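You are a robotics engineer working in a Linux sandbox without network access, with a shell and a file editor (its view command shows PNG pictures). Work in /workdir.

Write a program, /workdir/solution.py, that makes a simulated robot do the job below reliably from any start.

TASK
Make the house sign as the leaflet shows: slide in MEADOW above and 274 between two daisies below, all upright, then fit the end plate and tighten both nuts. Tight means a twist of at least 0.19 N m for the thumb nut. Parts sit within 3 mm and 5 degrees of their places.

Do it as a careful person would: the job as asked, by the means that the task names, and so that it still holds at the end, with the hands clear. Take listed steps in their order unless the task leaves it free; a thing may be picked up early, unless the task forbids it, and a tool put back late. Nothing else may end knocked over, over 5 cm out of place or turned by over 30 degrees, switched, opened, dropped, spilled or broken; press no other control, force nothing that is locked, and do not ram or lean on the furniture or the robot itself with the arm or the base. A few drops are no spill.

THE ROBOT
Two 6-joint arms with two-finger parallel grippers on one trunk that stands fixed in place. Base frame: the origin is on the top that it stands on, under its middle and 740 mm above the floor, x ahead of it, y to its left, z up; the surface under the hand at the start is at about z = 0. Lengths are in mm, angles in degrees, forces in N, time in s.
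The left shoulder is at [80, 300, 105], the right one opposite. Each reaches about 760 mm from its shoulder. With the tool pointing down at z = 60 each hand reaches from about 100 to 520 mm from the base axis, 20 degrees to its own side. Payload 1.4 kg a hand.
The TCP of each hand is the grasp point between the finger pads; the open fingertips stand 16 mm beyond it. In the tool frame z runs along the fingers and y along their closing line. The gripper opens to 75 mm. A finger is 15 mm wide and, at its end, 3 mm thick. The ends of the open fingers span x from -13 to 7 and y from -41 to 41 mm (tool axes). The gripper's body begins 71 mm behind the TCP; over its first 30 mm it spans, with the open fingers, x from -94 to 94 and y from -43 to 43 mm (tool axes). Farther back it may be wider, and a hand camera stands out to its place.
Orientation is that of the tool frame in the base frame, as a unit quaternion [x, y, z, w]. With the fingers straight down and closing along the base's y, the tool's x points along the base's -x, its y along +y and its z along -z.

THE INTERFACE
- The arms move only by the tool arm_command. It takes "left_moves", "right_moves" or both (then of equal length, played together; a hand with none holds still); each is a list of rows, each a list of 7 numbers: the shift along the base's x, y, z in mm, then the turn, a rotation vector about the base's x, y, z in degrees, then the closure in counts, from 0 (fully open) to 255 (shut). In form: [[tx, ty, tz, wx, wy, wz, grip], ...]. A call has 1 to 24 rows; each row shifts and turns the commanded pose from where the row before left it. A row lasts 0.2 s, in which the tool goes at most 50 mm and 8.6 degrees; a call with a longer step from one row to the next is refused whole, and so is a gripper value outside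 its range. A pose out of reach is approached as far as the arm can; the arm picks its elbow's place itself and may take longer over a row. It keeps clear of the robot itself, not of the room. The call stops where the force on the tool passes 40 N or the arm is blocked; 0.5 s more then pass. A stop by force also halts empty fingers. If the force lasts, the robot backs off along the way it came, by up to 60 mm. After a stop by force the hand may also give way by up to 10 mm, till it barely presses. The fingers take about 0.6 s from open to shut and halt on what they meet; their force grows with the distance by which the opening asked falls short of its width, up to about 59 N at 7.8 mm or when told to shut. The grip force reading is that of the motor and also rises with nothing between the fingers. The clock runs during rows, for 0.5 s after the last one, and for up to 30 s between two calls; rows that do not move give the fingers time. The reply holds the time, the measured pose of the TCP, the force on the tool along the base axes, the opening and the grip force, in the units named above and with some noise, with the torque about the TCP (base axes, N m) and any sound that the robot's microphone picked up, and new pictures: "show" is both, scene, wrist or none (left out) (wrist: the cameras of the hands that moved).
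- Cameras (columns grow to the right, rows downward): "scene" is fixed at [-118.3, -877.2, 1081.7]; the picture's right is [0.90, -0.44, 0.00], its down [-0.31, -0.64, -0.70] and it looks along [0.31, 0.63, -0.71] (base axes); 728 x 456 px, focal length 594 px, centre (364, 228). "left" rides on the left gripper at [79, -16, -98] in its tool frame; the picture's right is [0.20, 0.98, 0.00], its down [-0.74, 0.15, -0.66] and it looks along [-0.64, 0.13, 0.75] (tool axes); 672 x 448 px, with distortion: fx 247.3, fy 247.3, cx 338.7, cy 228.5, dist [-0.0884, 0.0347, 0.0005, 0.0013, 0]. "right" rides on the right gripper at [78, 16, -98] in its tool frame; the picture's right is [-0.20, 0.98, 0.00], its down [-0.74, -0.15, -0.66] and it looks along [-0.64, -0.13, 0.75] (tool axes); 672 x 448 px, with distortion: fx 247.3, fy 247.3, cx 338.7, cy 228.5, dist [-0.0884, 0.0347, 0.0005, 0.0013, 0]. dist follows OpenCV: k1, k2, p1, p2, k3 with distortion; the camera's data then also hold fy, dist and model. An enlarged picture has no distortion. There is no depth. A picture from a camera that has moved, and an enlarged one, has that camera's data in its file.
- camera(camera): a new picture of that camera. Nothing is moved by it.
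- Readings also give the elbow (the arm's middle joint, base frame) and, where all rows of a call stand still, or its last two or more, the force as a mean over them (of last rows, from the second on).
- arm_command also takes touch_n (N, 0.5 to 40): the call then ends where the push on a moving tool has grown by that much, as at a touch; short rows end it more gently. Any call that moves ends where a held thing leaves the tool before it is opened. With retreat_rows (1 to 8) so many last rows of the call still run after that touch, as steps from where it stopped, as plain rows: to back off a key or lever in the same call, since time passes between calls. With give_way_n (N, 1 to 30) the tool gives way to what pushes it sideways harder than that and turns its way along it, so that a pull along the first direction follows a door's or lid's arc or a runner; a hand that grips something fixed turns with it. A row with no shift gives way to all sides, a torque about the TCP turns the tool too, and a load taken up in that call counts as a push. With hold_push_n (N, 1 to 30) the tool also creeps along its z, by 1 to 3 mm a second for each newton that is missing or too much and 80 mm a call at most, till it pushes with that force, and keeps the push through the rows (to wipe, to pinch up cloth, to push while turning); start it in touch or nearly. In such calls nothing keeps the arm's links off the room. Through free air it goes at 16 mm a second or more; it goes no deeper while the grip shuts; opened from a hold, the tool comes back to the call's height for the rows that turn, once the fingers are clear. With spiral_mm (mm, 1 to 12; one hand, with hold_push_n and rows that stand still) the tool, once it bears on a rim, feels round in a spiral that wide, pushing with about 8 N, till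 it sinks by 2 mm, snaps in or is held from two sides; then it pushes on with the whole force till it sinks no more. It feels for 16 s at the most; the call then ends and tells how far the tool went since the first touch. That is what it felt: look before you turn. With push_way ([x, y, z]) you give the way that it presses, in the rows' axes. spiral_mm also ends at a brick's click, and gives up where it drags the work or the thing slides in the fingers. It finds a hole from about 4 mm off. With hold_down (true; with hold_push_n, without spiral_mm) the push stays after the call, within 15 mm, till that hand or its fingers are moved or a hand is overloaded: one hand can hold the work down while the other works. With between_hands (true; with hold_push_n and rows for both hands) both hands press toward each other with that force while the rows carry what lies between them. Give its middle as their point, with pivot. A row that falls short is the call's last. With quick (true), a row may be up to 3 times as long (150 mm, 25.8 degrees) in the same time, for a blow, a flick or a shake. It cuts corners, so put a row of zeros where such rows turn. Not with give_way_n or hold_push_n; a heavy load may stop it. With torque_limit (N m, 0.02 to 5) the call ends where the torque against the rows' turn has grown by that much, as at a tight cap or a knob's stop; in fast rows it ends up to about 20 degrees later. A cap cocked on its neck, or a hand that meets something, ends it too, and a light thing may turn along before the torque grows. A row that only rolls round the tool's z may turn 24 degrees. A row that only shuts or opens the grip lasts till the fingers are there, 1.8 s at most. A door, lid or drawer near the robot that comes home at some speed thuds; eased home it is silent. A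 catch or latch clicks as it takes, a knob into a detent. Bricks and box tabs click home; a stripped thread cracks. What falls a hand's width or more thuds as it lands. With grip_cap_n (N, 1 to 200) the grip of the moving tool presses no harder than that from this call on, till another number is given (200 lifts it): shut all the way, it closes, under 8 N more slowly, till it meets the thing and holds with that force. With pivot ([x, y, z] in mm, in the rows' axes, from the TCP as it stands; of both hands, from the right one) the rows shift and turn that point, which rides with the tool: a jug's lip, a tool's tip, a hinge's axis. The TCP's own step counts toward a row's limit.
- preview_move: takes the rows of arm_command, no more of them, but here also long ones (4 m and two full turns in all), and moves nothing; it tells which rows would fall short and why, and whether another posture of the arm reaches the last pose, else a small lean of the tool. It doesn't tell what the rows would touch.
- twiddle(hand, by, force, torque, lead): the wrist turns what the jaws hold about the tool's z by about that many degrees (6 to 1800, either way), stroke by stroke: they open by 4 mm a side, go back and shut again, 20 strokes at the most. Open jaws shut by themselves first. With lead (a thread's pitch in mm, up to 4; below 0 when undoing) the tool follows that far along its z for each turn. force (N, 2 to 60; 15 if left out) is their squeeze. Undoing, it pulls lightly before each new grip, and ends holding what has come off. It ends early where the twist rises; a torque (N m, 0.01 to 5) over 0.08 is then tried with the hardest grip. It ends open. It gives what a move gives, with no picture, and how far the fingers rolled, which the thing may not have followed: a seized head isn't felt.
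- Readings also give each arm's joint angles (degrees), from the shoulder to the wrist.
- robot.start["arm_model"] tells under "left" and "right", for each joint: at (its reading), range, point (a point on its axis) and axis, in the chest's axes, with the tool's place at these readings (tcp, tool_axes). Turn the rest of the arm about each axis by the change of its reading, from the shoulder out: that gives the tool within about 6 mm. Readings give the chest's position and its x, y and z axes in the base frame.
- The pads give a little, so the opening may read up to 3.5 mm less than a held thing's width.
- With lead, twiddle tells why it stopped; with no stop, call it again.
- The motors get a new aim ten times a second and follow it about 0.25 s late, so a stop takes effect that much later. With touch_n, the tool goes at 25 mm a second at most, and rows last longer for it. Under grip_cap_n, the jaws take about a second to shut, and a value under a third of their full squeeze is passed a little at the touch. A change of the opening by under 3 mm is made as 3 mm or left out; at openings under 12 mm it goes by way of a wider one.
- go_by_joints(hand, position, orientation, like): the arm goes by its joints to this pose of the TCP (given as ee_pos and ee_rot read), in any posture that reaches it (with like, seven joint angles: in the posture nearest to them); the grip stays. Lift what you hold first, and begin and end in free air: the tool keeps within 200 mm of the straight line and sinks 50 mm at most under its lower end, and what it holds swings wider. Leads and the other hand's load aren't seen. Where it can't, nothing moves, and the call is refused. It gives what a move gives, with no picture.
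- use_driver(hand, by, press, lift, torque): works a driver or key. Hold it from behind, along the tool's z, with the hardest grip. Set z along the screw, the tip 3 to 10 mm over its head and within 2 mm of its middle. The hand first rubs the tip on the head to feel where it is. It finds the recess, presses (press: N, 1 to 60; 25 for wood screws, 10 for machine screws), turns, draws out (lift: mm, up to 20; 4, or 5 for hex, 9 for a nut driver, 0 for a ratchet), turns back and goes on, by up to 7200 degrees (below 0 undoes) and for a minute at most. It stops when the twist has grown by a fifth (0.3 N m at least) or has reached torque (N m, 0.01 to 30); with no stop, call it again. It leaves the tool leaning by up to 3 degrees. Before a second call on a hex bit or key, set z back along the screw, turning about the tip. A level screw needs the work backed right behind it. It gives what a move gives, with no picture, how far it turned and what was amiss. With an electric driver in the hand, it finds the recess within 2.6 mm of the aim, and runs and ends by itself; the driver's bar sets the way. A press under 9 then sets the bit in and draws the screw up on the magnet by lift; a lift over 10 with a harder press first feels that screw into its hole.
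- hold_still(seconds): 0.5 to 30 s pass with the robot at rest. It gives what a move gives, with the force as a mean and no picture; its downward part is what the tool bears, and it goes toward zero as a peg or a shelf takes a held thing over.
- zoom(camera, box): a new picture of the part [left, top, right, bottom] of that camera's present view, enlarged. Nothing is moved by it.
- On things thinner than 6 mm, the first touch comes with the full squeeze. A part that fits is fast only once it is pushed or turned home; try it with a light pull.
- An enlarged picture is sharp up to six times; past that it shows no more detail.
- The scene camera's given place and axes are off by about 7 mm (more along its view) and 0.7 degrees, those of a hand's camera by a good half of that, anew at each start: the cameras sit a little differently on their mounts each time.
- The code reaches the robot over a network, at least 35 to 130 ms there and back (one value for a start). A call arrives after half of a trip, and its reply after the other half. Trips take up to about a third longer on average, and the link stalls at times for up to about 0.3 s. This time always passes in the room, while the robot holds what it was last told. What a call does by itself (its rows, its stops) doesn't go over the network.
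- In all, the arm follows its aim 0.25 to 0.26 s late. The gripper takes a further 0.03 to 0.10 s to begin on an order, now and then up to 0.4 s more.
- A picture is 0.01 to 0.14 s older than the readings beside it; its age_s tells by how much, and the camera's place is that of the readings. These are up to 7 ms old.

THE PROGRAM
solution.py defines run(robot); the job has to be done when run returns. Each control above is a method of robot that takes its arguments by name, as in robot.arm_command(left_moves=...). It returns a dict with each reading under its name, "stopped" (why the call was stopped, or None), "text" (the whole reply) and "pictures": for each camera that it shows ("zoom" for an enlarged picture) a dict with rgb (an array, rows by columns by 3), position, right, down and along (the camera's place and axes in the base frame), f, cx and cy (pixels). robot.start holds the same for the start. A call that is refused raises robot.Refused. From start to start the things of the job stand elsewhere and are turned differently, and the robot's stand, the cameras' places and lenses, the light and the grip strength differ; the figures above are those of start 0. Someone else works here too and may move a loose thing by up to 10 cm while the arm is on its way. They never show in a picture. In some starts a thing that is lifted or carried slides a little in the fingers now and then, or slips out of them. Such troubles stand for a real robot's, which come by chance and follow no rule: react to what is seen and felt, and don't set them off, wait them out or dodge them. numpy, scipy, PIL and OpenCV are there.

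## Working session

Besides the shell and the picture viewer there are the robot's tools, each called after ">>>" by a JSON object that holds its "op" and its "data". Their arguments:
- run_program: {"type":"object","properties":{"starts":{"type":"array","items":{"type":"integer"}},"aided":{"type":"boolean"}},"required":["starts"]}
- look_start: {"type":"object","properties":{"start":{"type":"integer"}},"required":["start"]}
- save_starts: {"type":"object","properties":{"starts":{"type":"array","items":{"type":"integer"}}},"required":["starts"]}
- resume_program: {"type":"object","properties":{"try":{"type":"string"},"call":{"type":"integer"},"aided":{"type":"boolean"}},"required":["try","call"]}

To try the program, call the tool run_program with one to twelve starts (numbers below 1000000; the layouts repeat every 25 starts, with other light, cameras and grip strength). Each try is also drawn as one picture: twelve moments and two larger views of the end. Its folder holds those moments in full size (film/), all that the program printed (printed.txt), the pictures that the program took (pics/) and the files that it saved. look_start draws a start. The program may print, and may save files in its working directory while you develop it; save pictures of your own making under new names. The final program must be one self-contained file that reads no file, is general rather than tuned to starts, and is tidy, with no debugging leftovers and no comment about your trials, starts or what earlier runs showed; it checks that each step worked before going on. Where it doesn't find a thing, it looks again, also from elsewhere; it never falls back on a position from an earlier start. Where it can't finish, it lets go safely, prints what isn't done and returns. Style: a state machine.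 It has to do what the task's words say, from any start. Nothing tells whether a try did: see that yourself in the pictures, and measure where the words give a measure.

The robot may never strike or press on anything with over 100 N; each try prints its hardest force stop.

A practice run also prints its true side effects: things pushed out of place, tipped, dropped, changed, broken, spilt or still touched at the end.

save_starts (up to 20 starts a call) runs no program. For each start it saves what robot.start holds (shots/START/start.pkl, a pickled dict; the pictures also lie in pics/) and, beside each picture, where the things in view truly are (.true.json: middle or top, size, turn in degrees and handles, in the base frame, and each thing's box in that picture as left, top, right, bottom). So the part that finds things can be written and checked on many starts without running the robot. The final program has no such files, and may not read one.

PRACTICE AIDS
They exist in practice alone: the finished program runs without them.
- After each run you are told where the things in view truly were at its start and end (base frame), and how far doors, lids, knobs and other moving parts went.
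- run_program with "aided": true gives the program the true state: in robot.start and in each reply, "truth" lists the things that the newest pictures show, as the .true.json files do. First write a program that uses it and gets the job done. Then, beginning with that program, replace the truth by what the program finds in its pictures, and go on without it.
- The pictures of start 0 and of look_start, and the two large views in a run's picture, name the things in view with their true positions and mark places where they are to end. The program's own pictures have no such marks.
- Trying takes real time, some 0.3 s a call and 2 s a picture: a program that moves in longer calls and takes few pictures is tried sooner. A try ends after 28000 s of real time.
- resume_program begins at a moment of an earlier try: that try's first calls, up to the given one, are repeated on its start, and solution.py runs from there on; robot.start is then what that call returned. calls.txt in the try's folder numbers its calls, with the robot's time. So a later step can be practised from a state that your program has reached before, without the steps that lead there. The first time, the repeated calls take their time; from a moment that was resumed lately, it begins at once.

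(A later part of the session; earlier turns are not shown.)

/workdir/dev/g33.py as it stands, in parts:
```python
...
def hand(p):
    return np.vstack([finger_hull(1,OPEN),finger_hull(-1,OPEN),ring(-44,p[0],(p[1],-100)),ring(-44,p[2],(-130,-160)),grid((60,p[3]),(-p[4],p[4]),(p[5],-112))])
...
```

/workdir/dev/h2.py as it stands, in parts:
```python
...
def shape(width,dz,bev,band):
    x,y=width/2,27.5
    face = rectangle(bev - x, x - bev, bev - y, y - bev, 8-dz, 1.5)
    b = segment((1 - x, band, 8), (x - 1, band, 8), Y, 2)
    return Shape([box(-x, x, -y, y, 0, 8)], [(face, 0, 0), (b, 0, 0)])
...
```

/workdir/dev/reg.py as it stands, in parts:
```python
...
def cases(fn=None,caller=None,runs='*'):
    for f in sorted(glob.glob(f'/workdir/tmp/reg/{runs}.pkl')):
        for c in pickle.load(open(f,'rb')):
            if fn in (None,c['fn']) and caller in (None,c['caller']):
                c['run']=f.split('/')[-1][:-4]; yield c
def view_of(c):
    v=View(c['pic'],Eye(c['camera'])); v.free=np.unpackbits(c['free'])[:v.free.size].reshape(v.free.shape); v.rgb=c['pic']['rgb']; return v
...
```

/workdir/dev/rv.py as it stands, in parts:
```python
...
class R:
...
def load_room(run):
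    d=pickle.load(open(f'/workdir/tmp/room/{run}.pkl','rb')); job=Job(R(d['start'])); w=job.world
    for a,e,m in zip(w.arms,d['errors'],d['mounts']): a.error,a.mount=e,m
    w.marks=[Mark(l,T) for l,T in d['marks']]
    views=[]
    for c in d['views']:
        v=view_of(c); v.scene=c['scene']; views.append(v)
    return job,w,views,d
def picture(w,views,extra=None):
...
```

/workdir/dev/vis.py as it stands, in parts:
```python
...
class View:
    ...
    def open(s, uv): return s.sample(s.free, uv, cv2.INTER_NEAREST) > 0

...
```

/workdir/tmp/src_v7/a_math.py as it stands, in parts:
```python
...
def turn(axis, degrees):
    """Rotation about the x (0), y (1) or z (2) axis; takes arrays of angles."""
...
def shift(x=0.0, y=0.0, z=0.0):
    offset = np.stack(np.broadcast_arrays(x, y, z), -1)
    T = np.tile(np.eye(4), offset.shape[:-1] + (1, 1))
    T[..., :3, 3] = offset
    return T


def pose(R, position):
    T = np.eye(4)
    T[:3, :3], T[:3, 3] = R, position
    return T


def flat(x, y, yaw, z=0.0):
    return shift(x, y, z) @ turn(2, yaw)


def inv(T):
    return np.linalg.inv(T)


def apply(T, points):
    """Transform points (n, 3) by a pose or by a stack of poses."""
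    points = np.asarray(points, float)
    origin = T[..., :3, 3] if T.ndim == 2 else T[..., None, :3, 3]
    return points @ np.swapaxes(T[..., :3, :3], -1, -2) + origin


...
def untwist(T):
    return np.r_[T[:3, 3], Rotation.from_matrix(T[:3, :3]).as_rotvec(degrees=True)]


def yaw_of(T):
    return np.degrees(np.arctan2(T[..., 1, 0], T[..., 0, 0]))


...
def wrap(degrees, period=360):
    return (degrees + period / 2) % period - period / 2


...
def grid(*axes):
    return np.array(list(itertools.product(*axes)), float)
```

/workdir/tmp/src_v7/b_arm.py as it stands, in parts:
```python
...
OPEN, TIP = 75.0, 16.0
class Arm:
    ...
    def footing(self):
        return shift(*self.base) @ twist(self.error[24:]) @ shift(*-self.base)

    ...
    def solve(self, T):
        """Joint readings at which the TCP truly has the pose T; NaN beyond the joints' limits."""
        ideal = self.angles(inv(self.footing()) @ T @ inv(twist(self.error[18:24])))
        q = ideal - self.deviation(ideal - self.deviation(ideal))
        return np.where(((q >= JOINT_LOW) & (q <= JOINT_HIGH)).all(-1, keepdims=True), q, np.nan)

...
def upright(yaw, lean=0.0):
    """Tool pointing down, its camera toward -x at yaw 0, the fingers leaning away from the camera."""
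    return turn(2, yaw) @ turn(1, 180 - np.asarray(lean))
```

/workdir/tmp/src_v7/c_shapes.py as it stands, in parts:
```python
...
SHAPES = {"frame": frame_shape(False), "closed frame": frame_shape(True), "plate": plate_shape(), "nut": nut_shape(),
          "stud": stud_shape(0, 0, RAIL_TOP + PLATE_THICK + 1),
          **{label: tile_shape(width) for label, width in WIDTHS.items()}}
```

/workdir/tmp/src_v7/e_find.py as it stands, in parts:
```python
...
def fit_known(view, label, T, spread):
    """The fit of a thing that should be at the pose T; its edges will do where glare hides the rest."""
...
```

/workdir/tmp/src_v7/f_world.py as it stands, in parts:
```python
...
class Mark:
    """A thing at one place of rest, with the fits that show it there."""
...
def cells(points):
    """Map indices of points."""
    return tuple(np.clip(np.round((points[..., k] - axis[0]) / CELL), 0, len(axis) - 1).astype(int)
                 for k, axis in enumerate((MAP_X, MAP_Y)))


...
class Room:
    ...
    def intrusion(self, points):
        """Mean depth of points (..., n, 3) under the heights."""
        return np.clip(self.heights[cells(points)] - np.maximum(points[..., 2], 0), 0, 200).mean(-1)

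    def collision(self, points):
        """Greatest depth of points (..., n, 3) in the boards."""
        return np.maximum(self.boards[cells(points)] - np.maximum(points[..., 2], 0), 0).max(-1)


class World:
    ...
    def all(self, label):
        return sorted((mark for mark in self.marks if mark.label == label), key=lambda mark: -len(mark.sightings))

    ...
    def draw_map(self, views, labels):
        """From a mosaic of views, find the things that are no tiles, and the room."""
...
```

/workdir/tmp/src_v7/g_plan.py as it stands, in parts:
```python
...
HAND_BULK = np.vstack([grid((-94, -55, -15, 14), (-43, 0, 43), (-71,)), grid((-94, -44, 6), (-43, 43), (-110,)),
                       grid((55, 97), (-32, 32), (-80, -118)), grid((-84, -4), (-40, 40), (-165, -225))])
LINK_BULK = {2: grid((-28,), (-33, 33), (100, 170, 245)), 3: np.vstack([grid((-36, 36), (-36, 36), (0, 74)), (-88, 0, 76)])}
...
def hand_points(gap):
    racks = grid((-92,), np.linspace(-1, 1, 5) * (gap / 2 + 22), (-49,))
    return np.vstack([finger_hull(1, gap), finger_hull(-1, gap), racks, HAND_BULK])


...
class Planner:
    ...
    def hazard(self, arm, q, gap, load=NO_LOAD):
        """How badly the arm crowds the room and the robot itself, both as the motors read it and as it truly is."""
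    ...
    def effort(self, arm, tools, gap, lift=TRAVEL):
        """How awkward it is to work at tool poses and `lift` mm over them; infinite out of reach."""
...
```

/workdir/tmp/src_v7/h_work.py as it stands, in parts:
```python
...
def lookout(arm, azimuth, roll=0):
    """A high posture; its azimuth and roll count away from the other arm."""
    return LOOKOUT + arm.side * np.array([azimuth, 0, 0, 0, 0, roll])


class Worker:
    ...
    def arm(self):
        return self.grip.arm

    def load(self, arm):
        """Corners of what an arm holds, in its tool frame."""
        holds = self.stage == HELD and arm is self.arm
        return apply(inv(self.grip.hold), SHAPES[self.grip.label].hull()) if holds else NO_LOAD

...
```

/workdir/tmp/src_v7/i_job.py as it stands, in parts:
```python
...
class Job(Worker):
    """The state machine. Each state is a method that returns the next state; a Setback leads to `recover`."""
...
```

```bash
cd /workdir/dev; cat dump.py; cat reg.py; cat off4.py; ls ../tmp/reg ../tmp/room; df -h /workdir | tail -1
```

```text
"""replay a run with its own solution and dump the inputs of the close-range fits"""
import sys,os,pickle,json; sys.path.insert(0,'/workdir/dev')
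import numpy as np, harness, types
run=sys.argv[1]; os.makedirs('/tmp/rp',exist_ok=True); os.chdir('/tmp/rp')
m=types.ModuleType('rp'); sys.modules['rp']=m; exec(open(f'/workdir/runs/{run}/solution.py').read(),m.__dict__)
m.DEV={}; m._save=lambda s:None; m.note=lambda *a:None; out=[]; R=harness.Replay(run)
LIMIT=int(sys.argv[2]) if len(sys.argv)>2 else 10**9
def wrap(name):
    f=getattr(m,name)
    def g(view,*a,**k):
        r=f(view,*a,**k); caller=sys._getframe(1).f_code.co_name
        if caller in ('measure_frame','set_nut','inspect','measure_hold','approach'):
            out.append(dict(fn=name,caller=caller,call=R.count,pic=dict(rgb=view.rgb,f=view.focal[0],cx=view.centre[0]+.5,cy=view.centre[1]+.5),free=np.packbits(view.free),camera=view.camera,args=a,kw=k,res=r and (r.in_camera,r.share,r.count)))
        if R.count>=LIMIT and caller=='measure_frame': raise SystemExit('limit')
        return r
    setattr(m,name,g)
for n in ('fit_slab','fit_stud','fit_known','fit_held'): wrap(n)
try: m.run(R)
except SystemExit as e: print(e)
pickle.dump(out,open(f'/workdir/tmp/reg/{run}.pkl','wb')); print(run,len(out))
import sys,pickle,glob; sys.path.insert(0,'/workdir/dev')
from sol import *
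import sol
np.set_printoptions(precision=1,suppress=True,linewidth=200)
class Eye:
    def __init__(s,T): s.T=T
    def camera(s): return s.T
def cases(fn=None,caller=None,runs='*'):
    for f in sorted(glob.glob(f'/workdir/tmp/reg/{runs}.pkl')):
        for c in pickle.load(open(f,'rb')):
            if fn in (None,c['fn']) and caller in (None,c['caller']):
                c['run']=f.split('/')[-1][:-4]; yield c
def view_of(c):
    v=View(c['pic'],Eye(c['camera'])); v.free=np.unpackbits(c['free'])[:v.free.size].reshape(v.free.shape); v.rgb=c['pic']['rgb']; return v
def draw(v,fits,scale=1.2):
    im=cv2.resize(v.rgb[:,:,::-1],None,fx=scale,fy=scale,interpolation=cv2.INTER_CUBIC)
    for f in fits:
        if f and f.detail:
            for p,g in zip(v.pixels(apply(f.in_camera,f.detail[0][:,:3])),f.detail[2]): cv2.circle(im,tuple(int(x) for x in ((p+.5)*scale-.5)*8),7,(0,255,0) if g else (0,0,255),-1,cv2.LINE_AA,3)
    return im
def sheet(ims,cols=2,name='/workdir/tmp/m.png'):
    ims=ims+[ims[0]*0]*(-len(ims)%cols); cv2.imwrite(name,np.vstack([np.hstack(ims[i:i+cols]) for i in range(0,len(ims),cols)]))
"""offline: whole plans; args: footing shift + layout numbers, or 'real' + room names"""
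from off import *
import sol,rv
sol.note=lambda *a: out.append('<'+' '.join(x if isinstance(x,str) else f'{x:.0f}' for x in a[1:])+'>') if a[0]=='drag' else None
def clr(p,a,T,gap):
    o=[x for x in p.world.arms if x is not a][0]; q=a.solve(T)
    return -99 if np.isnan(q).any() else clearance(a,a.chain(q),o.chain(p.parks[o]),gap).min()
def wayrisk(p,a,T,gap,start):
    a.q=start
    try: path=p.way(a,a.solve(T),gap,NO_LOAD); return p.hazard(a,path,gap).max()-p.hazard(a,path[[0,-1]],gap).max()
    except Blocked: return 99
for n in sys.argv[2:] or range(25):
    out=[]; t=time.time()
    if sys.argv[1]=='real':
        job,w,views,d=rv.load_room(n); w.draw_map(views,()); p=job.planner; del views
        for a in w.arms: p.parks[a]=lookout(a,max([k for k in range(-10,51,10) if p.hazard(a,lookout(a,k),OPEN)<3.5] or [0])); out.append(f'{p.parks[a][0]:.0f}')
    else:
        job,w,p=make(int(n))
        for a in w.arms: a.error[24]=float(sys.argv[1])
    for k,st in enumerate(job.steps):
        if not w.all(st.label): continue
        (g,e),m=min(((p.choose_grip(st,m),m) for m in w.all(st.label)),key=lambda x:x[0][1]); d=p.choose_drag(m); g=d[0] if d else g
        c=clr(p,g.arm,np.stack([m.pose@g.hold,hover(m.pose)@g.hold]),g.gap); r=wayrisk(p,g.arm,hover(m.pose)@g.hold,g.gap,p.parks[g.arm]) if c>-99 else 0
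        if e>8 or c<11 or d or r>2: out.append(f'{st.label}:{e:.0f}(c{c:.0f} l{g.lean} w{r:.0f}'+(f' pull {d[1][:2]}->{p.choose_grip(st,Mark(m.label,shift(*d[1])@m.pose))[1]:.0f})' if d else ')'))
        w.retire(m)
        if k in(0,6):
            pl=[st.laid,*shift((PUSH_TO,st.laid[0,3]+WIDTHS[st.label]/2+7),st.laid[1,3],FLOOR)]; h=p.handler(st.label,*pl); c=clr(p,h.arm,w.frame.pose@np.array(pl)@h.hold,0)
            if c<15 or p.at_frame(h,np.array(pl)).max()>2: out.append(f'push{k} c{c:.0f} e{p.at_frame(h,np.array(pl)).max():.1f} {h.arm.name[0]} yaw{wrap(yaw_of(h.hold)-180):.0f} l{h.lean}')
    for st in job.steps[-2:]:
        h=p.handler('nut',st.final); A=p.arc(h.arm,w.frame.pose@shift(*st.laid[:2,3]))
        if len(A)<20 or h.lean or tilt_of(A[0])<179: out.append(f'arc {h.arm.name[0]}{len(A)*ARC_STEP:.0f}/l{180-tilt_of(A[0]) if len(A) else -1:.0f} look l{h.lean}')
    print(n,*out,f'{time.time()-t:.0f}s',flush=True)
../tmp/reg:
022_start0.pkl
022_start18.pkl
022_start2.pkl
022_start5.pkl
024_start0.pkl
024_start12.pkl
024_start5.pkl
027_start3.pkl
029_start1.pkl
029_start4.pkl
029_start6.pkl
029_start7.pkl
031_start10.pkl
031_start26.pkl
031_start36.pkl
031_start8.pkl
031_start9.pkl

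../tmp/room:
022_start18.pkl
022_start2.pkl
024_start0.pkl
024_start12.pkl
024_start5.pkl
026_start101.pkl
026_start103.pkl
026_start104.pkl
026_start106.pkl
026_start107.pkl
026_start108.pkl
027_start1.pkl
027_start3.pkl
027_start4.pkl
027_start6.pkl
027_start7.pkl
029_start1.pkl
029_start11.pkl
029_start4.pkl
029_start6.pkl
029_start7.pkl
031_start10.pkl
031_start26.pkl
031_start36.pkl
031_start8.pkl
031_start9.pkl
032_start13.pkl
032_start14.pkl
032_start15.pkl
032_start16.pkl
032_start9.pkl
033_start13.pkl
033_start17.pkl
033_start19.pkl
033_start20.pkl
033_start21.pkl
034_start12.pkl
034_start22.pkl
034_start23.pkl
034_start24.pkl
034_start25.pkl
/dev/vda        252G   18G   64G  23% /
```

```bash
cd /workdir/dev; cat rv.py | head -40; (time python dump.py 034_start25 625) 2>&1 | tail -4 & (time python off4.py real 034_start12) 2>&1 | tail -5; wait
```

```text
from reg import *
class R:
    Refused=Exception
    def __init__(s,start): s.start=start
def load_room(run):
    d=pickle.load(open(f'/workdir/tmp/room/{run}.pkl','rb')); job=Job(R(d['start'])); w=job.world
    for a,e,m in zip(w.arms,d['errors'],d['mounts']): a.error,a.mount=e,m
    w.marks=[Mark(l,T) for l,T in d['marks']]
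    views=[]
    for c in d['views']:
        v=view_of(c); v.scene=c['scene']; views.append(v)
    return job,w,views,d
def picture(w,views,extra=None):
    tot=np.zeros((len(MAP_X),len(MAP_Y),3)); n=np.zeros(tot.shape[:2])
    for v in views:
        uv=v.pixels(P:=apply(inv(v.camera),np.dstack([*np.meshgrid(MAP_X,MAP_Y,indexing='ij'),0*n])))
        slant=np.hypot(MAP_X[:,None]-v.camera[0,3],MAP_Y-v.camera[1,3])/v.camera[2,3]
        k=v.shows(uv)*(P[...,2]>10)*(slant<2.4)*(1+slant**2)**-1.5; tot+=k[...,None]*v.sample(v.rgb,uv); n+=k
    im=(tot/np.maximum(n,1e-6)[...,None]).astype(np.uint8)[:,:,::-1]; S=1.75
    im=cv2.resize(im,None,fx=S,fy=S,interpolation=cv2.INTER_LINEAR)
    H=cv2.resize(w.room.boards.astype(np.float32),None,fx=S,fy=S)
    for lv,col in ((5,(0,255,0)),(60,(0,255,255)),(150,(0,128,255)),(260,(0,0,255))):
        cv2.drawContours(im,cv2.findContours(np.uint8(H>lv),cv2.RETR_LIST,cv2.CHAIN_APPROX_NONE)[0],-1,col,1)
    px=lambda p:np.int32(np.c_[(p[:,1]-MAP_Y[0])/CELL+.5,(p[:,0]-MAP_X[0])/CELL+.5]*S)
    for m in w.marks: cv2.polylines(im,[px(apply(m.pose,np.array([(1,1,0),(1,-1,0),(-1,-1,0),(-1,1,0)])*(*SHAPES[m.label].half,0)))],True,(255,0,255),1)
    for p in extra or []: cv2.polylines(im,[px(p)],True,(255,255,0),1)
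    return np.ascontiguousarray(im[::-1,::-1])
if __name__=='__main__':
    ims=[]
    for run in sys.argv[1:]:
        job,w,views,d=load_room(run); w.draw_map(views,())
        ims.append(picture(w,views,[apply(flat(433,-348,179),[(210,96,0),(-210,96,0),(-210,-96,0),(210,-96,0)])] if run.endswith('t12') else None)); cv2.putText(ims[-1],run,(5,20),0,.6,(255,255,255))
    sheet(ims,3)
034_start12 10 10 <left 2 -14 50 -90> O:inf(c284 l0 w0 pull [-58.3  14.1]->8) <right 30 327 60 0> 7:inf(c267 l0 w0 pull [-80.4 161. ]->7) 4:6(c9 l-30 w0) <left 5 -19 60 90> daisy:inf(c200 l0 w0 pull [-189.2   64.8]->5) plate:inf(c-99 l-30 w0) 28s

real	0m28.824s
user	0m23.097s
sys	0m0.144s

real	2m6.445s
user	2m5.558s
sys	0m2.847s
```

```bash
cd /workdir/dev; cat > h20.py <<'E'
from rv import *
job,w,views,d=load_room('034_start12'); w.draw_map(views,())
im=picture(w,views,[apply(flat(433,-348,179),[(210,96,0),(-210,96,0),(-210,-96,0),(210,-96,0)])])
cv2.imwrite('/tmp/m1.png',cv2.resize(im,None,fx=2,fy=2))
for a in w.arms: print(a.name,a.base,a.footing()[:3,3])
for m in w.marks: print(m.label,m.pose[:2,3],round(float(yaw_of(m.pose))))
for x in range(250,800,50): print(x,[int(w.room.boards[cells(np.array([x,y]))]) for y in range(-220,-461,-20)])
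E
python h20.py; python - <<'E'
import json,glob
for f in glob.glob('/workdir/shots/12/pics/*scene.true.json')+glob.glob('/workdir/shots/12/*scene.true.json'):
    d=json.load(open(f)); 
    for t in (d if isinstance(d,list) else d.get('things',d)):
        if 'leaflet' in str(t): print(t)
E
ls ../tmp/reg | tail -2
```

```text
left [ 60. 300. 105.] [14.2  0.4 -1.1]
right [  60. -300.  105.] [-18.8   0.4  -1.2]
frame [400.4 136.8] 84
M [211.8  79.1] 95
daisy [217.7 -20.4] 147
D [352.6 -96.9] 131
W [127.6 -46.7] 152
2 [ 77.7 110.3] 56
4 [ 137.1 -211.3] 65
E [631.8  70.7] -33
A [633.5 -86.6] 91
O [743.1 141.3] -119
daisy [757.4  14.8] -79
5 [731.2 -69.3] 176
7 [ 724.2 -303. ] 117
plate [ 390.7 -192.5] 91
nut [ 544.9 -171.7] 1
nut [ 263.1 -190.6] 0
250 [0, 0, 46, 88, 130, 172, 214, 256, 298, 319, 319, 319, 319]
300 [0, 0, 46, 88, 130, 172, 214, 256, 298, 319, 319, 319, 319]
350 [0, 0, 46, 88, 130, 172, 214, 256, 298, 319, 319, 319, 319]
400 [0, 0, 46, 88, 130, 172, 214, 256, 298, 319, 319, 319, 319]
450 [0, 0, 46, 88, 130, 172, 214, 256, 298, 319, 319, 319, 319]
500 [0, 0, 36, 78, 120, 162, 204, 246, 288, 319, 319, 319, 319]
550 [0, 0, 36, 78, 120, 162, 204, 246, 288, 319, 319, 319, 319]
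600 [0, 0, 36, 78, 120, 162, 204, 246, 288, 319, 319, 319, 319]
650 [0, 0, 25, 67, 109, 151, 193, 225, 267, 309, 319, 319, 319]
700 [0, 0, 0, 0, 0, 0, 0, 0, 0, 0, 0, 0, 46]
750 [0, 0, 0, 0, 0, 0, 0, 0, 0, 0, 0, 0, 46]
{'name': 'leaflet', 'centre': [433.0, -348.0, 133.0], 'size': [420.0, 193.0, 265.0], 'yaw': 179.0, 'tilt': 0, 'foot_top_z': [0.0, 265.0], 'box': [156, 18, 370, 228]}
031_start9.pkl
034_start25.pkl
```

View /tmp/m1.png

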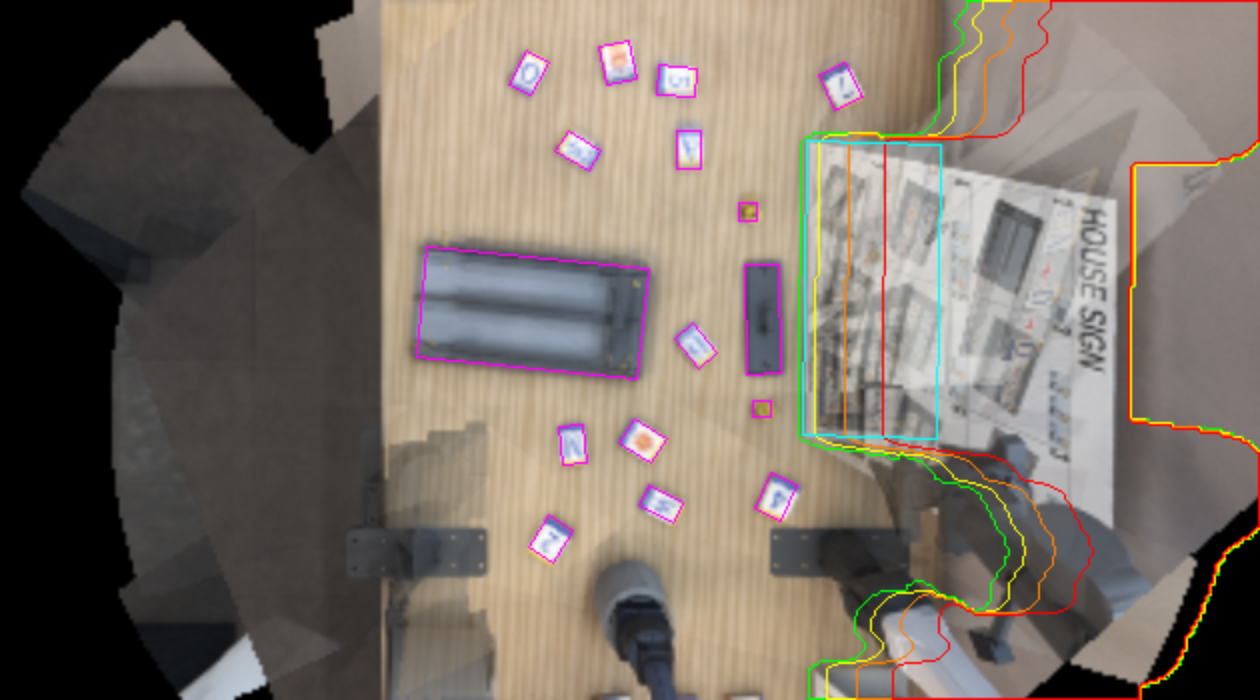

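```bash
cd /workdir/dev; cat > h21.py <<'E'
from rv import *
job,w,views,d=load_room('034_start12'); w.draw_map(views,()); p=job.planner
for a in w.arms: p.parks[a]=lookout(a,10*a.side)
pickle.dump((w.room,[(m.label,m.pose) for m in w.marks],[a.error for a in w.arms],d['start']),open('/tmp/l12.pkl','wb'))
E
python h21.py; cat > h22.py <<'E'
from rv import *
room,marks,errors,start=pickle.load(open('/tmp/l12.pkl','rb'))
job=Job(R(start)); w=job.world; p=job.planner; w.room=room; w.marks=[Mark(l,T) for l,T in marks]
for a,e in zip(w.arms,errors): a.error=e; p.parks[a]=lookout(a,10*a.side)
def true_depth(P):
    L=apply(inv(flat(433,-348,179)),P)
    h=np.clip((L[...,1]+96.5)*1.98,-999,265)
    return np.where(np.abs(L[...,0])<215,(h-P[...,2])*0.45,-99).max(-1)
if __name__=='__main__':
  mark=w.all('7')[0]; shape=SHAPES['7']; arm=w.arms[1]
  headings, leans, rolls = grid(range(0, 360, 5), range(10, 76, 5), range(-180, 180, 15)).T
  spots = apply(turn(2, headings), [(8 - shape.half.min(), 0, 0)])[:, 0]
  holds = shift(*spots[:, :2].T, 8) @ upright(headings, leans) @ turn(2, rolls) @ shift(-2, 0, -TIP)
  tools=mark.pose@holds; q=arm.solve(tools); ok=~np.isnan(q[:,0]); print(ok.sum())
  q,tools,headings,leans,rolls=q[ok],tools[ok],headings[ok],leans[ok],rolls[ok]
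  links=arm.links(q); hand=apply(links[-1],hand_points(0)); limbs=np.concatenate([apply(links[k],b) for k,b in LINK_BULK.items()],-2)
  low=apply(tools,HAND_BULK)[...,2].min(1); td=np.maximum(true_depth(hand),true_depth(limbs)); col=room.collision(np.concatenate([hand,limbs],-2))
  eff=p.effort(arm,tools,0); hz=p.hazard(arm,q,0)
  for i in [i for i in np.argsort(td) if low[i]>5][:25]: print(int(wrap(headings[i]+yaw_of(mark.pose))),leans[i],rolls[i],q[i],f'low {low[i]:.0f} true {td[i]:.0f} {true_depth(hand[i]):.0f} col {col[i]:.0f} intr {room.intrusion(hand[i]):.0f} hz {hz[i]:.1f} eff {eff[i]:.1f}')
E
python h22.py
```

```text
1821
-13 35.0 -135.0 [   6.    65.3   41.4   43.6   10.2 -115.7] low 23 true 30 30 col 124 intr 7 hz 49.1 eff inf
-23 40.0 -135.0 [   8.7   68.1   38.8   41.4   19.2 -106.1] low 11 true 30 30 col 136 intr 5 hz 58.4 eff inf
-18 45.0 30.0 [ 0.7 68.  31.8 40.5 12.6 46.9] low 6 true 35 35 col 116 intr 10 hz 44.5 eff inf
-18 40.0 -135.0 [   7.6   63.1   48.9   34.6   15.6 -111.3] low 11 true 38 38 col 128 intr 6 hz 52.0 eff inf
-38 65.0 -90.0 [ 13.7  79.6  28.5  23.   45.  -58.1] low 6 true 38 38 col 111 intr 12 hz 41.4 eff inf
-18 35.0 -135.0 [   7.1   70.9   30.    50.5   13.5 -110.4] low 23 true 39 39 col 124 intr 5 hz 48.6 eff inf
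-13 45.0 30.0 [-0.4 66.7 34.6 38.1  8.4 42.4] low 6 true 41 41 col 126 intr 13 hz 53.2 eff inf
-43 50.0 60.0 [  6.   65.6  40.6  39.9  34.8 100.1] low 12 true 43 43 col 133 intr 11 hz 57.8 eff inf
-8 45.0 30.0 [-1.4 66.5 35.2 37.2  4.2 38.1] low 6 true 44 44 col 129 intr 15 hz 55.8 eff inf
-33 60.0 -75.0 [ 11.9  74.3  33.2  25.7  37.4 -44.8] low 8 true 44 44 col 132 intr 14 hz 58.0 eff inf
-43 55.0 75.0 [  7.1  59.3  58.3  23.9  38.5 113.1] low 18 true 45 45 col 135 intr 21 hz 62.8 eff inf
-43 60.0 75.0 [  7.9  57.7  65.6  13.2  41.9 110.2] low 8 true 45 45 col 131 intr 24 hz 59.9 eff inf
-43 50.0 75.0 [  6.3  62.3  49.   34.9  35.  115.4] low 27 true 45 45 col 133 intr 18 hz 60.3 eff inf
-33 60.0 -90.0 [ 12.5  73.1  38.   22.4  37.8 -59.4] low 14 true 46 46 col 134 intr 14 hz 59.4 eff inf
1 35.0 -120.0 [   3.    61.2   48.5   39.     0.  -115.6] low 30 true 47 47 col 139 intr 12 hz 63.6 eff inf
-18 45.0 45.0 [-0.1 63.  42.8 34.3 12.1 61.3] low 12 true 49 49 col 192 intr 12 hz 117.3 eff inf
-33 65.0 -90.0 [ 13.   70.3  48.1   9.4  40.4 -62.7] low 6 true 50 50 col 142 intr 16 hz 67.4 eff inf
-3 45.0 30.0 [-2.4 67.2 33.9 37.6 -0.1 33.8] low 6 true 50 50 col 150 intr 19 hz 74.8 eff inf
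-38 50.0 60.0 [ 4.9 61.4 49.4 32.1 31.  94.4] low 12 true 50 50 col 154 intr 12 hz 76.7 eff inf
-38 45.0 60.0 [ 4.  68.  33.1 46.2 27.7 96.1] low 23 true 52 52 col 151 intr 11 hz 73.9 eff inf
-38 55.0 75.0 [  5.8  56.5  64.7  16.9  34.2 107.4] low 18 true 53 53 col 156 intr 24 hz 82.4 eff inf
-38 50.0 75.0 [  5.1  58.9  56.2  27.8  31.1 109.6] low 27 true 53 53 col 154 intr 21 hz 79.7 eff inf
-28 55.0 -75.0 [ 10.5  71.6  35.2  29.   30.3 -46.9] low 18 true 54 54 col 157 intr 16 hz 80.7 eff inf
-38 60.0 75.0 [  6.6  55.2  71.4   6.3  37.1 104.7] low 8 true 54 54 col 152 intr 27 hz 79.1 eff inf
-38 45.0 75.0 [  4.2  63.1  44.6  39.7  27.9 111.3] low 37 true 54 54 col 158 intr 17 hz 82.7 eff inf
```

```bash
cd /workdir/dev; sed -n '/^FINGER/,$p' ../src/c_shapes.py | cut -c1-200; cat > h23.py <<'E'
from h22 import *
mark=w.all('7')[0]; shape=SHAPES['7']; arm=w.arms[1]
for gap,finger in ((0,0),(75,1),(75,-1),(40,1),(40,-1)):
  headings, leans, rolls = grid(range(-90, 30, 5), range(10, 86, 5), range(-180, 180, 10)).T
  headings=headings-yaw_of(mark.pose)
  spots = apply(turn(2, headings), [(8 - shape.half.min(), 0, 0)])[:, 0]
  holds = shift(*spots[:, :2].T, 8) @ upright(headings, leans) @ turn(2, rolls) @ shift(-2, -finger*(gap/2+1), -TIP)
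  tools=mark.pose@holds; q=arm.solve(tools); ok=~np.isnan(q[:,0]); print(gap,finger,ok.sum())
  q,tools,headings,leans,rolls=q[ok],tools[ok],headings[ok],leans[ok],rolls[ok]
  H=hand_points(gap)
  links=arm.links(q); hand=apply(links[-1],H); limbs=np.concatenate([apply(links[k],b) for k,b in LINK_BULK.items()],-2)
  low=apply(tools,H[H[:,2]<-30])[...,2].min(1); tip=apply(tools,H)[...,2].min(1); td=np.maximum(true_depth(hand),true_depth(limbs)); col=room.collision(np.concatenate([hand,limbs],-2))
  for i in [i for i in np.argsort(td) if low[i]>3 and tip[i]>2][:5]:
    k=np.argmax([true_depth(x[None]) for x in hand[i]])
    print(int(wrap(headings[i]+yaw_of(mark.pose))),leans[i],rolls[i],q[i],f'low {low[i]:.0f} true {td[i]:.0f} {true_depth(hand[i]):.0f} col {col[i]:.0f}',H[k],hand[i,k])
E
python h23.py
```

```text
0 0 3055
-20 35.0 -140.0 [   7.2   70.5   31.1   50.2   14.4 -113.9] low 12 true 22 22 col 88 [ 14.  43. -71.] [ 636.9 -314.4   68.7]
-10 35.0 -130.0 [   5.4   64.2   43.2   42.2    8.  -114.1] low 17 true 33 33 col 139 [ 14.  43. -71.] [ 635.4 -324.7   64.9]
-20 45.0 30.0 [ 1.  68.7 30.4 41.6 13.9 48.3] low 6 true 33 33 col 116 [ -94.  -43. -110.] [ 640.  -363.2  140.7]
-20 40.0 -130.0 [   8.1   65.8   43.    38.3   16.8 -104.6] low 8 true 39 39 col 151 [  97.   32. -118.] [ 625.3 -366.3  134.2]
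-15 45.0 30.0 [-0.  67.  34.  38.7  9.7 43.8] low 6 true 39 39 col 126 [ -94.  -43. -110.] [ 645.6 -370.3  140.7]
75 1 3178
10 40.0 -110.0 [   2.9   65.8   36.6   41.5   -5.4 -112.3] low 24 true 16 16 col 131 [   6.   43. -110.] [ 630.3 -324.8  102.8]
20 40.0 -100.0 [   0.5   70.    26.5   48.7  -13.3 -112. ] low 34 true 30 30 col 122 [   6.   43. -110.] [ 634.7 -340.5  102.2]
-40 70.0 -70.0 [ 12.   73.3  35.1  16.1  47.2 -43. ] low 8 true 36 36 col 110 [ 97. -32. -80.] [ 581.  -330.8   72.6]
0 40.0 -120.0 [   5.3   66.9   35.7   41.1    2.6 -112.8] low 16 true 36 36 col 108 [ 10.   64.5 -60. ] [ 648.1 -322.8   54.4]
20 45.0 -100.0 [   0.    59.7   49.8   30.8  -14.8 -111.3] low 28 true 36 36 col 164 [   6.   43. -110.] [ 627.3 -343.2   94.6]
75 -1 2985
-20 55.0 40.0 [ 3.7 61.6 47.3 22.2 18.4 57.2] low 7 true 13 13 col 117 [ 10.  -64.5 -60. ] [ 636.1 -286.7   32.9]
-15 50.0 40.0 [ 2.2 68.6 30.4 35.9 12.3 54.3] low 17 true 20 20 col 82 [ -94.  -43. -110.] [ 645.3 -349.5  143.1]
-15 55.0 40.0 [ 2.6 59.7 51.2 19.  13.6 53.4] low 7 true 20 20 col 106 [ 10.  -64.5 -60. ] [ 635.  -294.4   32.9]
-54 70.0 70.0 [ 11.2  69.8  39.5  26.8  58.6 111.3] low 8 true 22 22 col 78 [-92.  -59.5 -49. ] [ 605.8 -300.6   41.8]
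-10 50.0 40.0 [ 1.2 66.2 35.4 32.6  7.8 50.3] low 17 true 25 25 col 91 [ 10.  -64.5 -60. ] [ 637.  -302.7   39.4]
40 1 3108
-10 40.0 -130.0 [   6.7   64.4   44.    36.5    9.9 -113.9] low 9 true 26 26 col 101 [ 10.  47. -60.] [ 648.1 -312.7   56.8]
-15 40.0 -130.0 [   7.7   69.6   33.5   42.9   13.6 -109. ] low 9 true 33 33 col 112 [  97.   32. -118.] [ 646.6 -364.8  144.5]
-40 70.0 -90.0 [ 13.8  80.9  26.1  18.6  48.7 -61.6] low 9 true 33 33 col 100 [ 97.  32. -80.] [ 581.1 -306.9   30.5]
-40 70.0 -80.0 [ 13.3  78.2  29.9  17.1  48.3 -51.9] low 9 true 35 35 col 105 [ 97.  32. -80.] [ 579.  -300.7   15.2]
0 40.0 -120.0 [   4.5   61.1   49.4   33.2    2.1 -113.4] low 16 true 36 36 col 114 [ 10.  47. -60.] [ 648.1 -322.9   54.4]
40 -1 3001
-25 50.0 40.0 [ 3.2 66.2 36.6 34.5 20.4 62.1] low 9 true 24 24 col 103 [-55. -43. -71.] [ 646.5 -325.9   86.5]
-20 50.0 40.0 [ 2.2 63.6 42.1 30.2 16.  57.8] low 9 true 26 26 col 101 [ -94.  -43. -110.] [ 630.2 -352.6  134.5]
-50 60.0 60.0 [  8.9  70.9  32.5  38.7  47.2 103. ] low 7 true 29 29 col 97 [-92. -42. -49.] [ 618.4 -320.1   65.4]
-50 65.0 70.0 [  9.7  63.5  52.4  20.8  50.8 109.2] low 10 true 31 31 col 105 [-92. -42. -49.] [ 608.1 -313.3   46.7]
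-50 60.0 70.0 [  8.8  66.6  42.2  33.2  47.1 112.9] low 19 true 32 32 col 100 [-92. -42. -49.] [ 610.4 -316.1   51.2]
```

```bash
cd /workdir; sed -n '/^def finger_hull/,/^$/p;/^FINGER/,/^$/p' src/*.py | cut -c1-200; ls runs/024_start12 runs/034_start12/pics | head -20
```

```text
def finger_hull(side, gap):
    """Corners of one finger in the tool frame."""
    sections = ((TIP, -3, 6.5, 3), (0, -13, 7, 5.5), (-20, -28, 7, 12), (-40, -42, 8, 20), (-60, -60, 10, 27))
    return np.array([(x, side * (gap / 2 + y), z) for z, back, front, thick in sections
                     for x in (back, front) for y in (0, thick)], float)

FINGER_OUTLINES = {
    -1: ([(6.6, 3.4, 12.4), (6.6, 4.5, 6.1), (6.6, 5.9, -1.5), (6.6, 7.2, -10.1), (6.6, 11.4, -21.1), (6.6, 17, -34.3)],
         [(5, 0.7, 16.1), (0.2, 1, 17.7), (-8.2, 1.8, 22.2), (-12.7, 1.8, 18.4), (-19, 2, 13), (-28, 2.4, 5.3)],
         [(6.4, 2.9, 14.4), (6.4, 2, 14.8)]),
    1: ([(6.6, 1.7, 13.2), (6.6, 2.7, 7.8), (6.6, 3.9, 1.2), (6.6, 5, -6.6), (6.6, 7.8, -16.1), (6.6, 13, -27.9)],
        [(5, -1, 14.6), (0.2, -0.8, 15.4), (-8.2, 1.1, 18.8), (-12.7, 1.4, 14.6), (-19, 1.6, 8.8), (-28, 2.5, 0.6)],
        [(6.5, -0.1, 14.4), (6.4, 1.2, 14.8)])}

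FINGER_BALLS = np.array([(-2, 0, 8, 2), (2, 8, -30, 1), (-31, 3, -25, 6), (-81, 14, -62, 9), (-7, 12, -62, 11)])
PALM_BALLS = np.array([(-79, 23, -75, 13), (-39, 6, -86, 29), (-5, 33, -75, 2)])
CAMERA_BALLS = np.array([(89, -17, -113, 6), (86, -28, -109, 1), (37, -12, -108, 2), (-46, 0, -142, 24)])
LINK_BALLS = {2: np.array([(-60, 0, 130, 29)]), 3: np.array([(-59, 0, 76, 31), (21, 0, 53, 25), (-7, 0, 10, 44)])}
MAST = ((-11, 0, 6, 5, 0, 26, 58), (-5, 0, 33, -1, 0, 81, 41), (3, 0, 84, -117, 0, 426, 27))
FOOT = ((-1, 92, -62, -1, -92, -62, 32), (21, 84, -61, 21, -84, -61, 31))
LIMBS = {0: (15, 23, -4, 15, -23, -4, 43), 1: (9, 0, -5, -16, 0, 262, 46), 2: (-55, 0, 0, -60, 0, 260, 60),
         6: (-20, 0, -200, 0, 0, -60, 130)}

runs/024_start12:
calls.txt
dbg
film
film.png
log.txt
pics
printed.txt
solution.py
state_45.pkl
tap.pkl
tap.txt

runs/034_start12/pics:
000_left.json
000_left.png
000_right.json
000_right.png
000_scene.json
000_scene.png
```

```bash
cd /workdir/dev; cat > h24.py <<'E'
from reg import *
for c in cases('fit_known','inspect'):
    if c['args'][0]!='plate': continue
    v=view_of(c); T=c['args'][1]; row=[]
    for sp in ((1,1,5,3,8,1),(1,1,4,1,5,1),(.7,.7,3,.7,3,.5),(.5,.5,2,.5,2,.3)):
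        f=fit_known(v,'plate',T,sp); row.append(f and (f'{f.share:.2f}',untwist(inv(T)@f.pose)))
    print(c['run'],c['call'],*[f'{r[0]} {r[1]}' if r else None for r in row])
E
python h24.py; sed -n '/    def fit(/,/^class\|^def/p' ../src/d_view.py
```

```text
022_start0 721 0.90 [ 0.1  0.  -0.4 -0.2 -0.  -0.2] 0.89 [ 0.1  0.  -0.4 -0.2 -0.  -0.2] 0.89 [ 0.1  0.  -0.3 -0.2  0.  -0.1] 0.89 [ 0.1  0.1 -0.3 -0.2  0.  -0.1]
022_start0 743 0.97 [-1.2  0.5 -0.   0.5  0.1  0.1] 0.98 [-1.2  0.5  0.   0.4  0.1  0.1] 0.98 [-1.2  0.5  0.   0.4  0.1  0.1] 0.98 [-1.2  0.4  0.   0.4  0.1  0.1]
022_start0 765 0.90 [ 0.   0.6  4.   0.4 -9.1 -0.3] 0.83 [-0.7  0.6  2.3  0.3 -1.5 -0.2] 0.83 [-0.4  0.5  3.6 -0.  -3.2 -0.2] 0.79 [-0.6  0.6  1.9  0.  -1.5 -0.2]
022_start0 794 0.89 [-0.4  0.4  2.6  1.3 -9.2  0.2] 0.81 [-0.8  0.2  2.2  0.2 -2.   0.2] 0.83 [-0.8  0.2  2.2  0.1 -1.8  0.2] 0.83 [-0.8  0.2  2.1 -0.  -1.6  0.1]
022_start0 814 0.96 [-1.2 -1.  -0.   0.5 -0.  -0. ] 0.96 [-1.3 -1.   0.   0.4 -0.  -0. ] 0.97 [-1.2 -0.5 -0.2  0.3 -0.1 -0.1] 0.96 [-1.2 -0.5 -0.3  0.3 -0.2 -0.1]
022_start0 834 0.96 [-0.8 -0.7 -0.2  0.2 -0.1 -0. ] 0.96 [-0.8 -0.7 -0.2  0.2 -0.1 -0. ] 0.95 [-0.8 -0.7 -0.2  0.2 -0.1 -0. ] 0.96 [-0.8 -0.7 -0.3  0.3 -0.1 -0. ]
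022_start0 856 0.98 [-0.6  0.3 -0.   0.4  0.1  0. ] 0.97 [-0.6  0.3  0.   0.4  0.1 -0. ] 0.97 [-0.6  0.3  0.   0.4  0.2 -0. ] 0.97 [-0.6  0.3  0.1  0.3  0.2 -0. ]
022_start0 879 0.98 [-0.8  0.6 -0.2  0.2 -0.  -0.5] 0.97 [-0.9  0.2  0.   0.4  0.1 -0.4] 0.97 [-0.9  0.2  0.   0.4  0.1 -0.4] 0.98 [-0.8  0.2 -0.2  0.5  0.1 -0.4]
022_start0 902 0.95 [-1.5  0.7  0.1  0.4 -0.   0.1] 0.96 [-1.5  1.1 -0.1  0.2 -0.2  0. ] 0.96 [-1.5  1.1 -0.1  0.2 -0.2  0. ] 0.96 [-1.5  0.7 -0.   0.3 -0.2  0. ]
022_start0 918 0.89 [-0.3  0.1  2.6  1.3 -9.2  0.1] 0.84 [-0.8 -0.1  2.1  0.2 -1.9  0.1] 0.84 [-0.8 -0.1  2.1  0.1 -1.6  0.1] 0.82 [-0.7 -0.1  1.8 -0.1 -1.7  0. ]
022_start0 939 0.99 [-0.7 -0.7 -0.2  0.2 -0.2 -0. ] 0.99 [-0.7 -0.7 -0.2  0.2 -0.1 -0. ] 0.99 [-0.7 -0.7 -0.2  0.2 -0.2 -0. ] 0.99 [-0.7 -0.7 -0.2  0.2 -0.2 -0. ]
022_start18 529 0.96 [-0.4  0.5 -0.3 -0.3  0.  -0.1] 0.96 [-0.4  0.5 -0.3 -0.3  0.  -0.1] 0.96 [-0.4  0.5 -0.3 -0.3  0.  -0.1] 0.96 [-0.3  0.5 -0.3 -0.3 -0.  -0.1]
022_start18 555 0.98 [-0.1 -0.5 -0.4 -0.9 -0.4  0.3] 0.98 [-0.1 -0.5 -0.3 -0.8 -0.5  0.3] 0.98 [-0.1 -0.5 -0.3 -0.8 -0.6  0.3] 0.98 [-0.  -0.4 -0.  -0.5 -0.8  0.2]
022_start2 489 0.97 [-0.4  0.3 -0.6 -0.3  0.1  0. ] 0.97 [-0.4  0.3 -0.6 -0.3  0.1  0. ] 0.97 [-0.4  0.3 -0.6 -0.3  0.1  0. ] 0.97 [-0.4  0.3 -0.6 -0.3  0.1  0. ]
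024_start0 680 0.86 [-1.5 -0.3  2.9  1.4  0.2 -0.1] 0.95 [-1.8 -0.6  0.4 -0.3 -0.1  0.2] 0.95 [-1.7 -0.6  0.3 -0.4 -0.2  0.2] 0.96 [-1.6 -0.6 -0.2 -0.5 -1.   0.1]
024_start5 542 0.93 [ 1.2  0.  -1.4 -0.4 -0.2  0.1] 0.94 [ 1.2  0.  -1.3 -0.4 -0.1  0.1] 0.94 [ 1.2  0.1 -1.3 -0.3 -0.   0.1] 0.94 [ 1.1  0.1 -1.1 -0.3  0.2  0.1]
027_start3 593 0.96 [-0.1  0.9  0.4 -0.3  0.1 -0.1] 0.96 [-0.1  0.9  0.4 -0.3  0.1 -0.1] 0.96 [-0.1  0.9  0.4 -0.3  0.1 -0.1] 0.97 [-0.1  0.9  0.4 -0.2  0.1 -0.1]
029_start4 550 0.97 [-0.8 -0.4 -0.2 -0.3 -0.2  0. ] 0.95 [-0.8 -0.  -0.  -0.4 -0.   0. ] 0.96 [-0.8 -0.4 -0.2 -0.3 -0.2  0. ] 0.97 [-0.8 -0.4 -0.3 -0.3 -0.6  0. ]
029_start6 583 0.85 [0.5 0.5 0.6 0.1 0.4 0.1] 0.86 [0.5 0.5 0.5 0.1 0.3 0.1] 0.87 [ 0.4  0.5  0.3 -0.   0.4  0.1] 0.88 [ 0.4  0.5  0.3 -0.1  0.4  0.1]
029_start7 701 0.95 [-0.5  0.6 -1.   0.8  0.8  0.2] 0.95 [-0.6  0.5 -0.5  0.5  2.5  0.1] 0.94 [-0.8  0.2 -0.2  0.4 -0.3  0.1] 0.93 [-0.7  0.2 -0.3  0.4 -0.4  0.1]
031_start10 514 0.94 [-0.5 -0.1  0.5  0.2 -0.1 -0.1] 0.94 [-0.5 -0.1  0.5  0.2 -0.1 -0.1] 0.94 [-0.4 -0.1  0.5  0.2 -0.2 -0.1] 0.95 [-0.4 -0.1  0.6  0.2 -0.3 -0.1]
031_start36 572 0.95 [-0.3 -0.8 -0.1 -0.2 -0.2 -0. ] 0.95 [-0.3 -0.8 -0.1 -0.2 -0.2 -0. ] 0.95 [-0.3 -0.8 -0.1 -0.2 -0.2 -0. ] 0.95 [-0.3 -0.8 -0.  -0.2 -0.2 -0. ]
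031_start8 592 0.96 [ 0.8 -0.6  0.5  0.1 -0.2  0.4] 0.96 [ 0.8 -0.6  0.5  0.1 -0.2  0.4] 0.97 [ 0.8 -0.6  0.4  0.1  0.1  0.4] 0.97 [ 0.8 -0.6  0.4  0.1  0.3  0.4]
034_start25 545 0.85 [-0.7  0.6 -1.4 -1.1 -5.2 -0.2] 0.96 [-1.1 -0.4 -0.7 -1.1 -0.3 -0.2] 0.95 [-1.1 -0.4 -0.7 -1.1 -0.4 -0.2] 0.96 [-1.  -0.4 -0.9 -0.7 -0.5 -0.1]
034_start25 619 0.89 [-0.9  0.8  2.   0.1 -0.2 -0.1] 0.94 [-1.1 -0.5 -0.9 -1.1 -0.8 -0.1] 0.95 [-1.1 -0.4 -1.  -1.  -1.2 -0.1] 0.97 [-1.  -0.4 -1.  -0.6 -0.7  0. ]
    def fit(self, expected, stages, spread, start=None):
        """Pose of a shape in the camera's frame, from its edges.

        Each stage is (edges seen from a point, reach in pixels, rising colour); `spread` tells how far
        the pose may differ from the expected one along and about each of its own axes."""
        T, prior = expected if start is None else start, np.diag(1 / np.square(spread, dtype=float))
        for edges_from, reach, rising in stages:
            edges = edges_from(inv(T)[:3, 3])
            uv, normals = self.edge_normals(T, edges) if len(edges) else (np.zeros((1, 2)) - 9, None)
            seen = self.shows(uv[:, None])[:, 0]
            if seen.sum() < 15:
                return Fit(self.eye, T)
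            edges, uv, normals = edges[seen], uv[seen], normals[seen]
            offsets, strength = self.nearest_edges(uv, normals, reach, rising)
            goals = uv + offsets[:, None] * normals
            for scale in np.maximum(reach / np.array([1, 2, 4, 4]), 0.5):
                points = apply(T, edges[:, :3])
                uv = self.pixels(points)
                errors = ((goals - uv) * normals).sum(1)
                slopes = np.stack([((self.pixels(points + 0.1 * T[:3, k]) - uv) * normals).sum(1) * 10
                                   for k in range(3)], 1)
                J = np.c_[slopes, np.radians(np.cross(edges[:, :3], slopes))]
                weights = np.clip((strength - 0.02) / 0.08, 0, 1) / (2 * scale * (1 + (errors / scale) ** 2)) ** 2
                information = J.T @ (J * weights[:, None])
                pull = J.T @ (weights * errors) - prior @ untwist(inv(expected) @ T)
                T = T @ twist(np.linalg.solve(information + prior, pull))
        good = (np.abs(errors) < 1 + 0.2 * self.focal[0] / T[2, 3]) & (strength > 0.04)
        Fit.latest = edges, errors, good  # dev
        offset = untwist(inv(expected) @ T)
        return Fit(self.eye, T, information, good.mean(), good.sum(), offset @ prior @ offset)


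class Fit:
```

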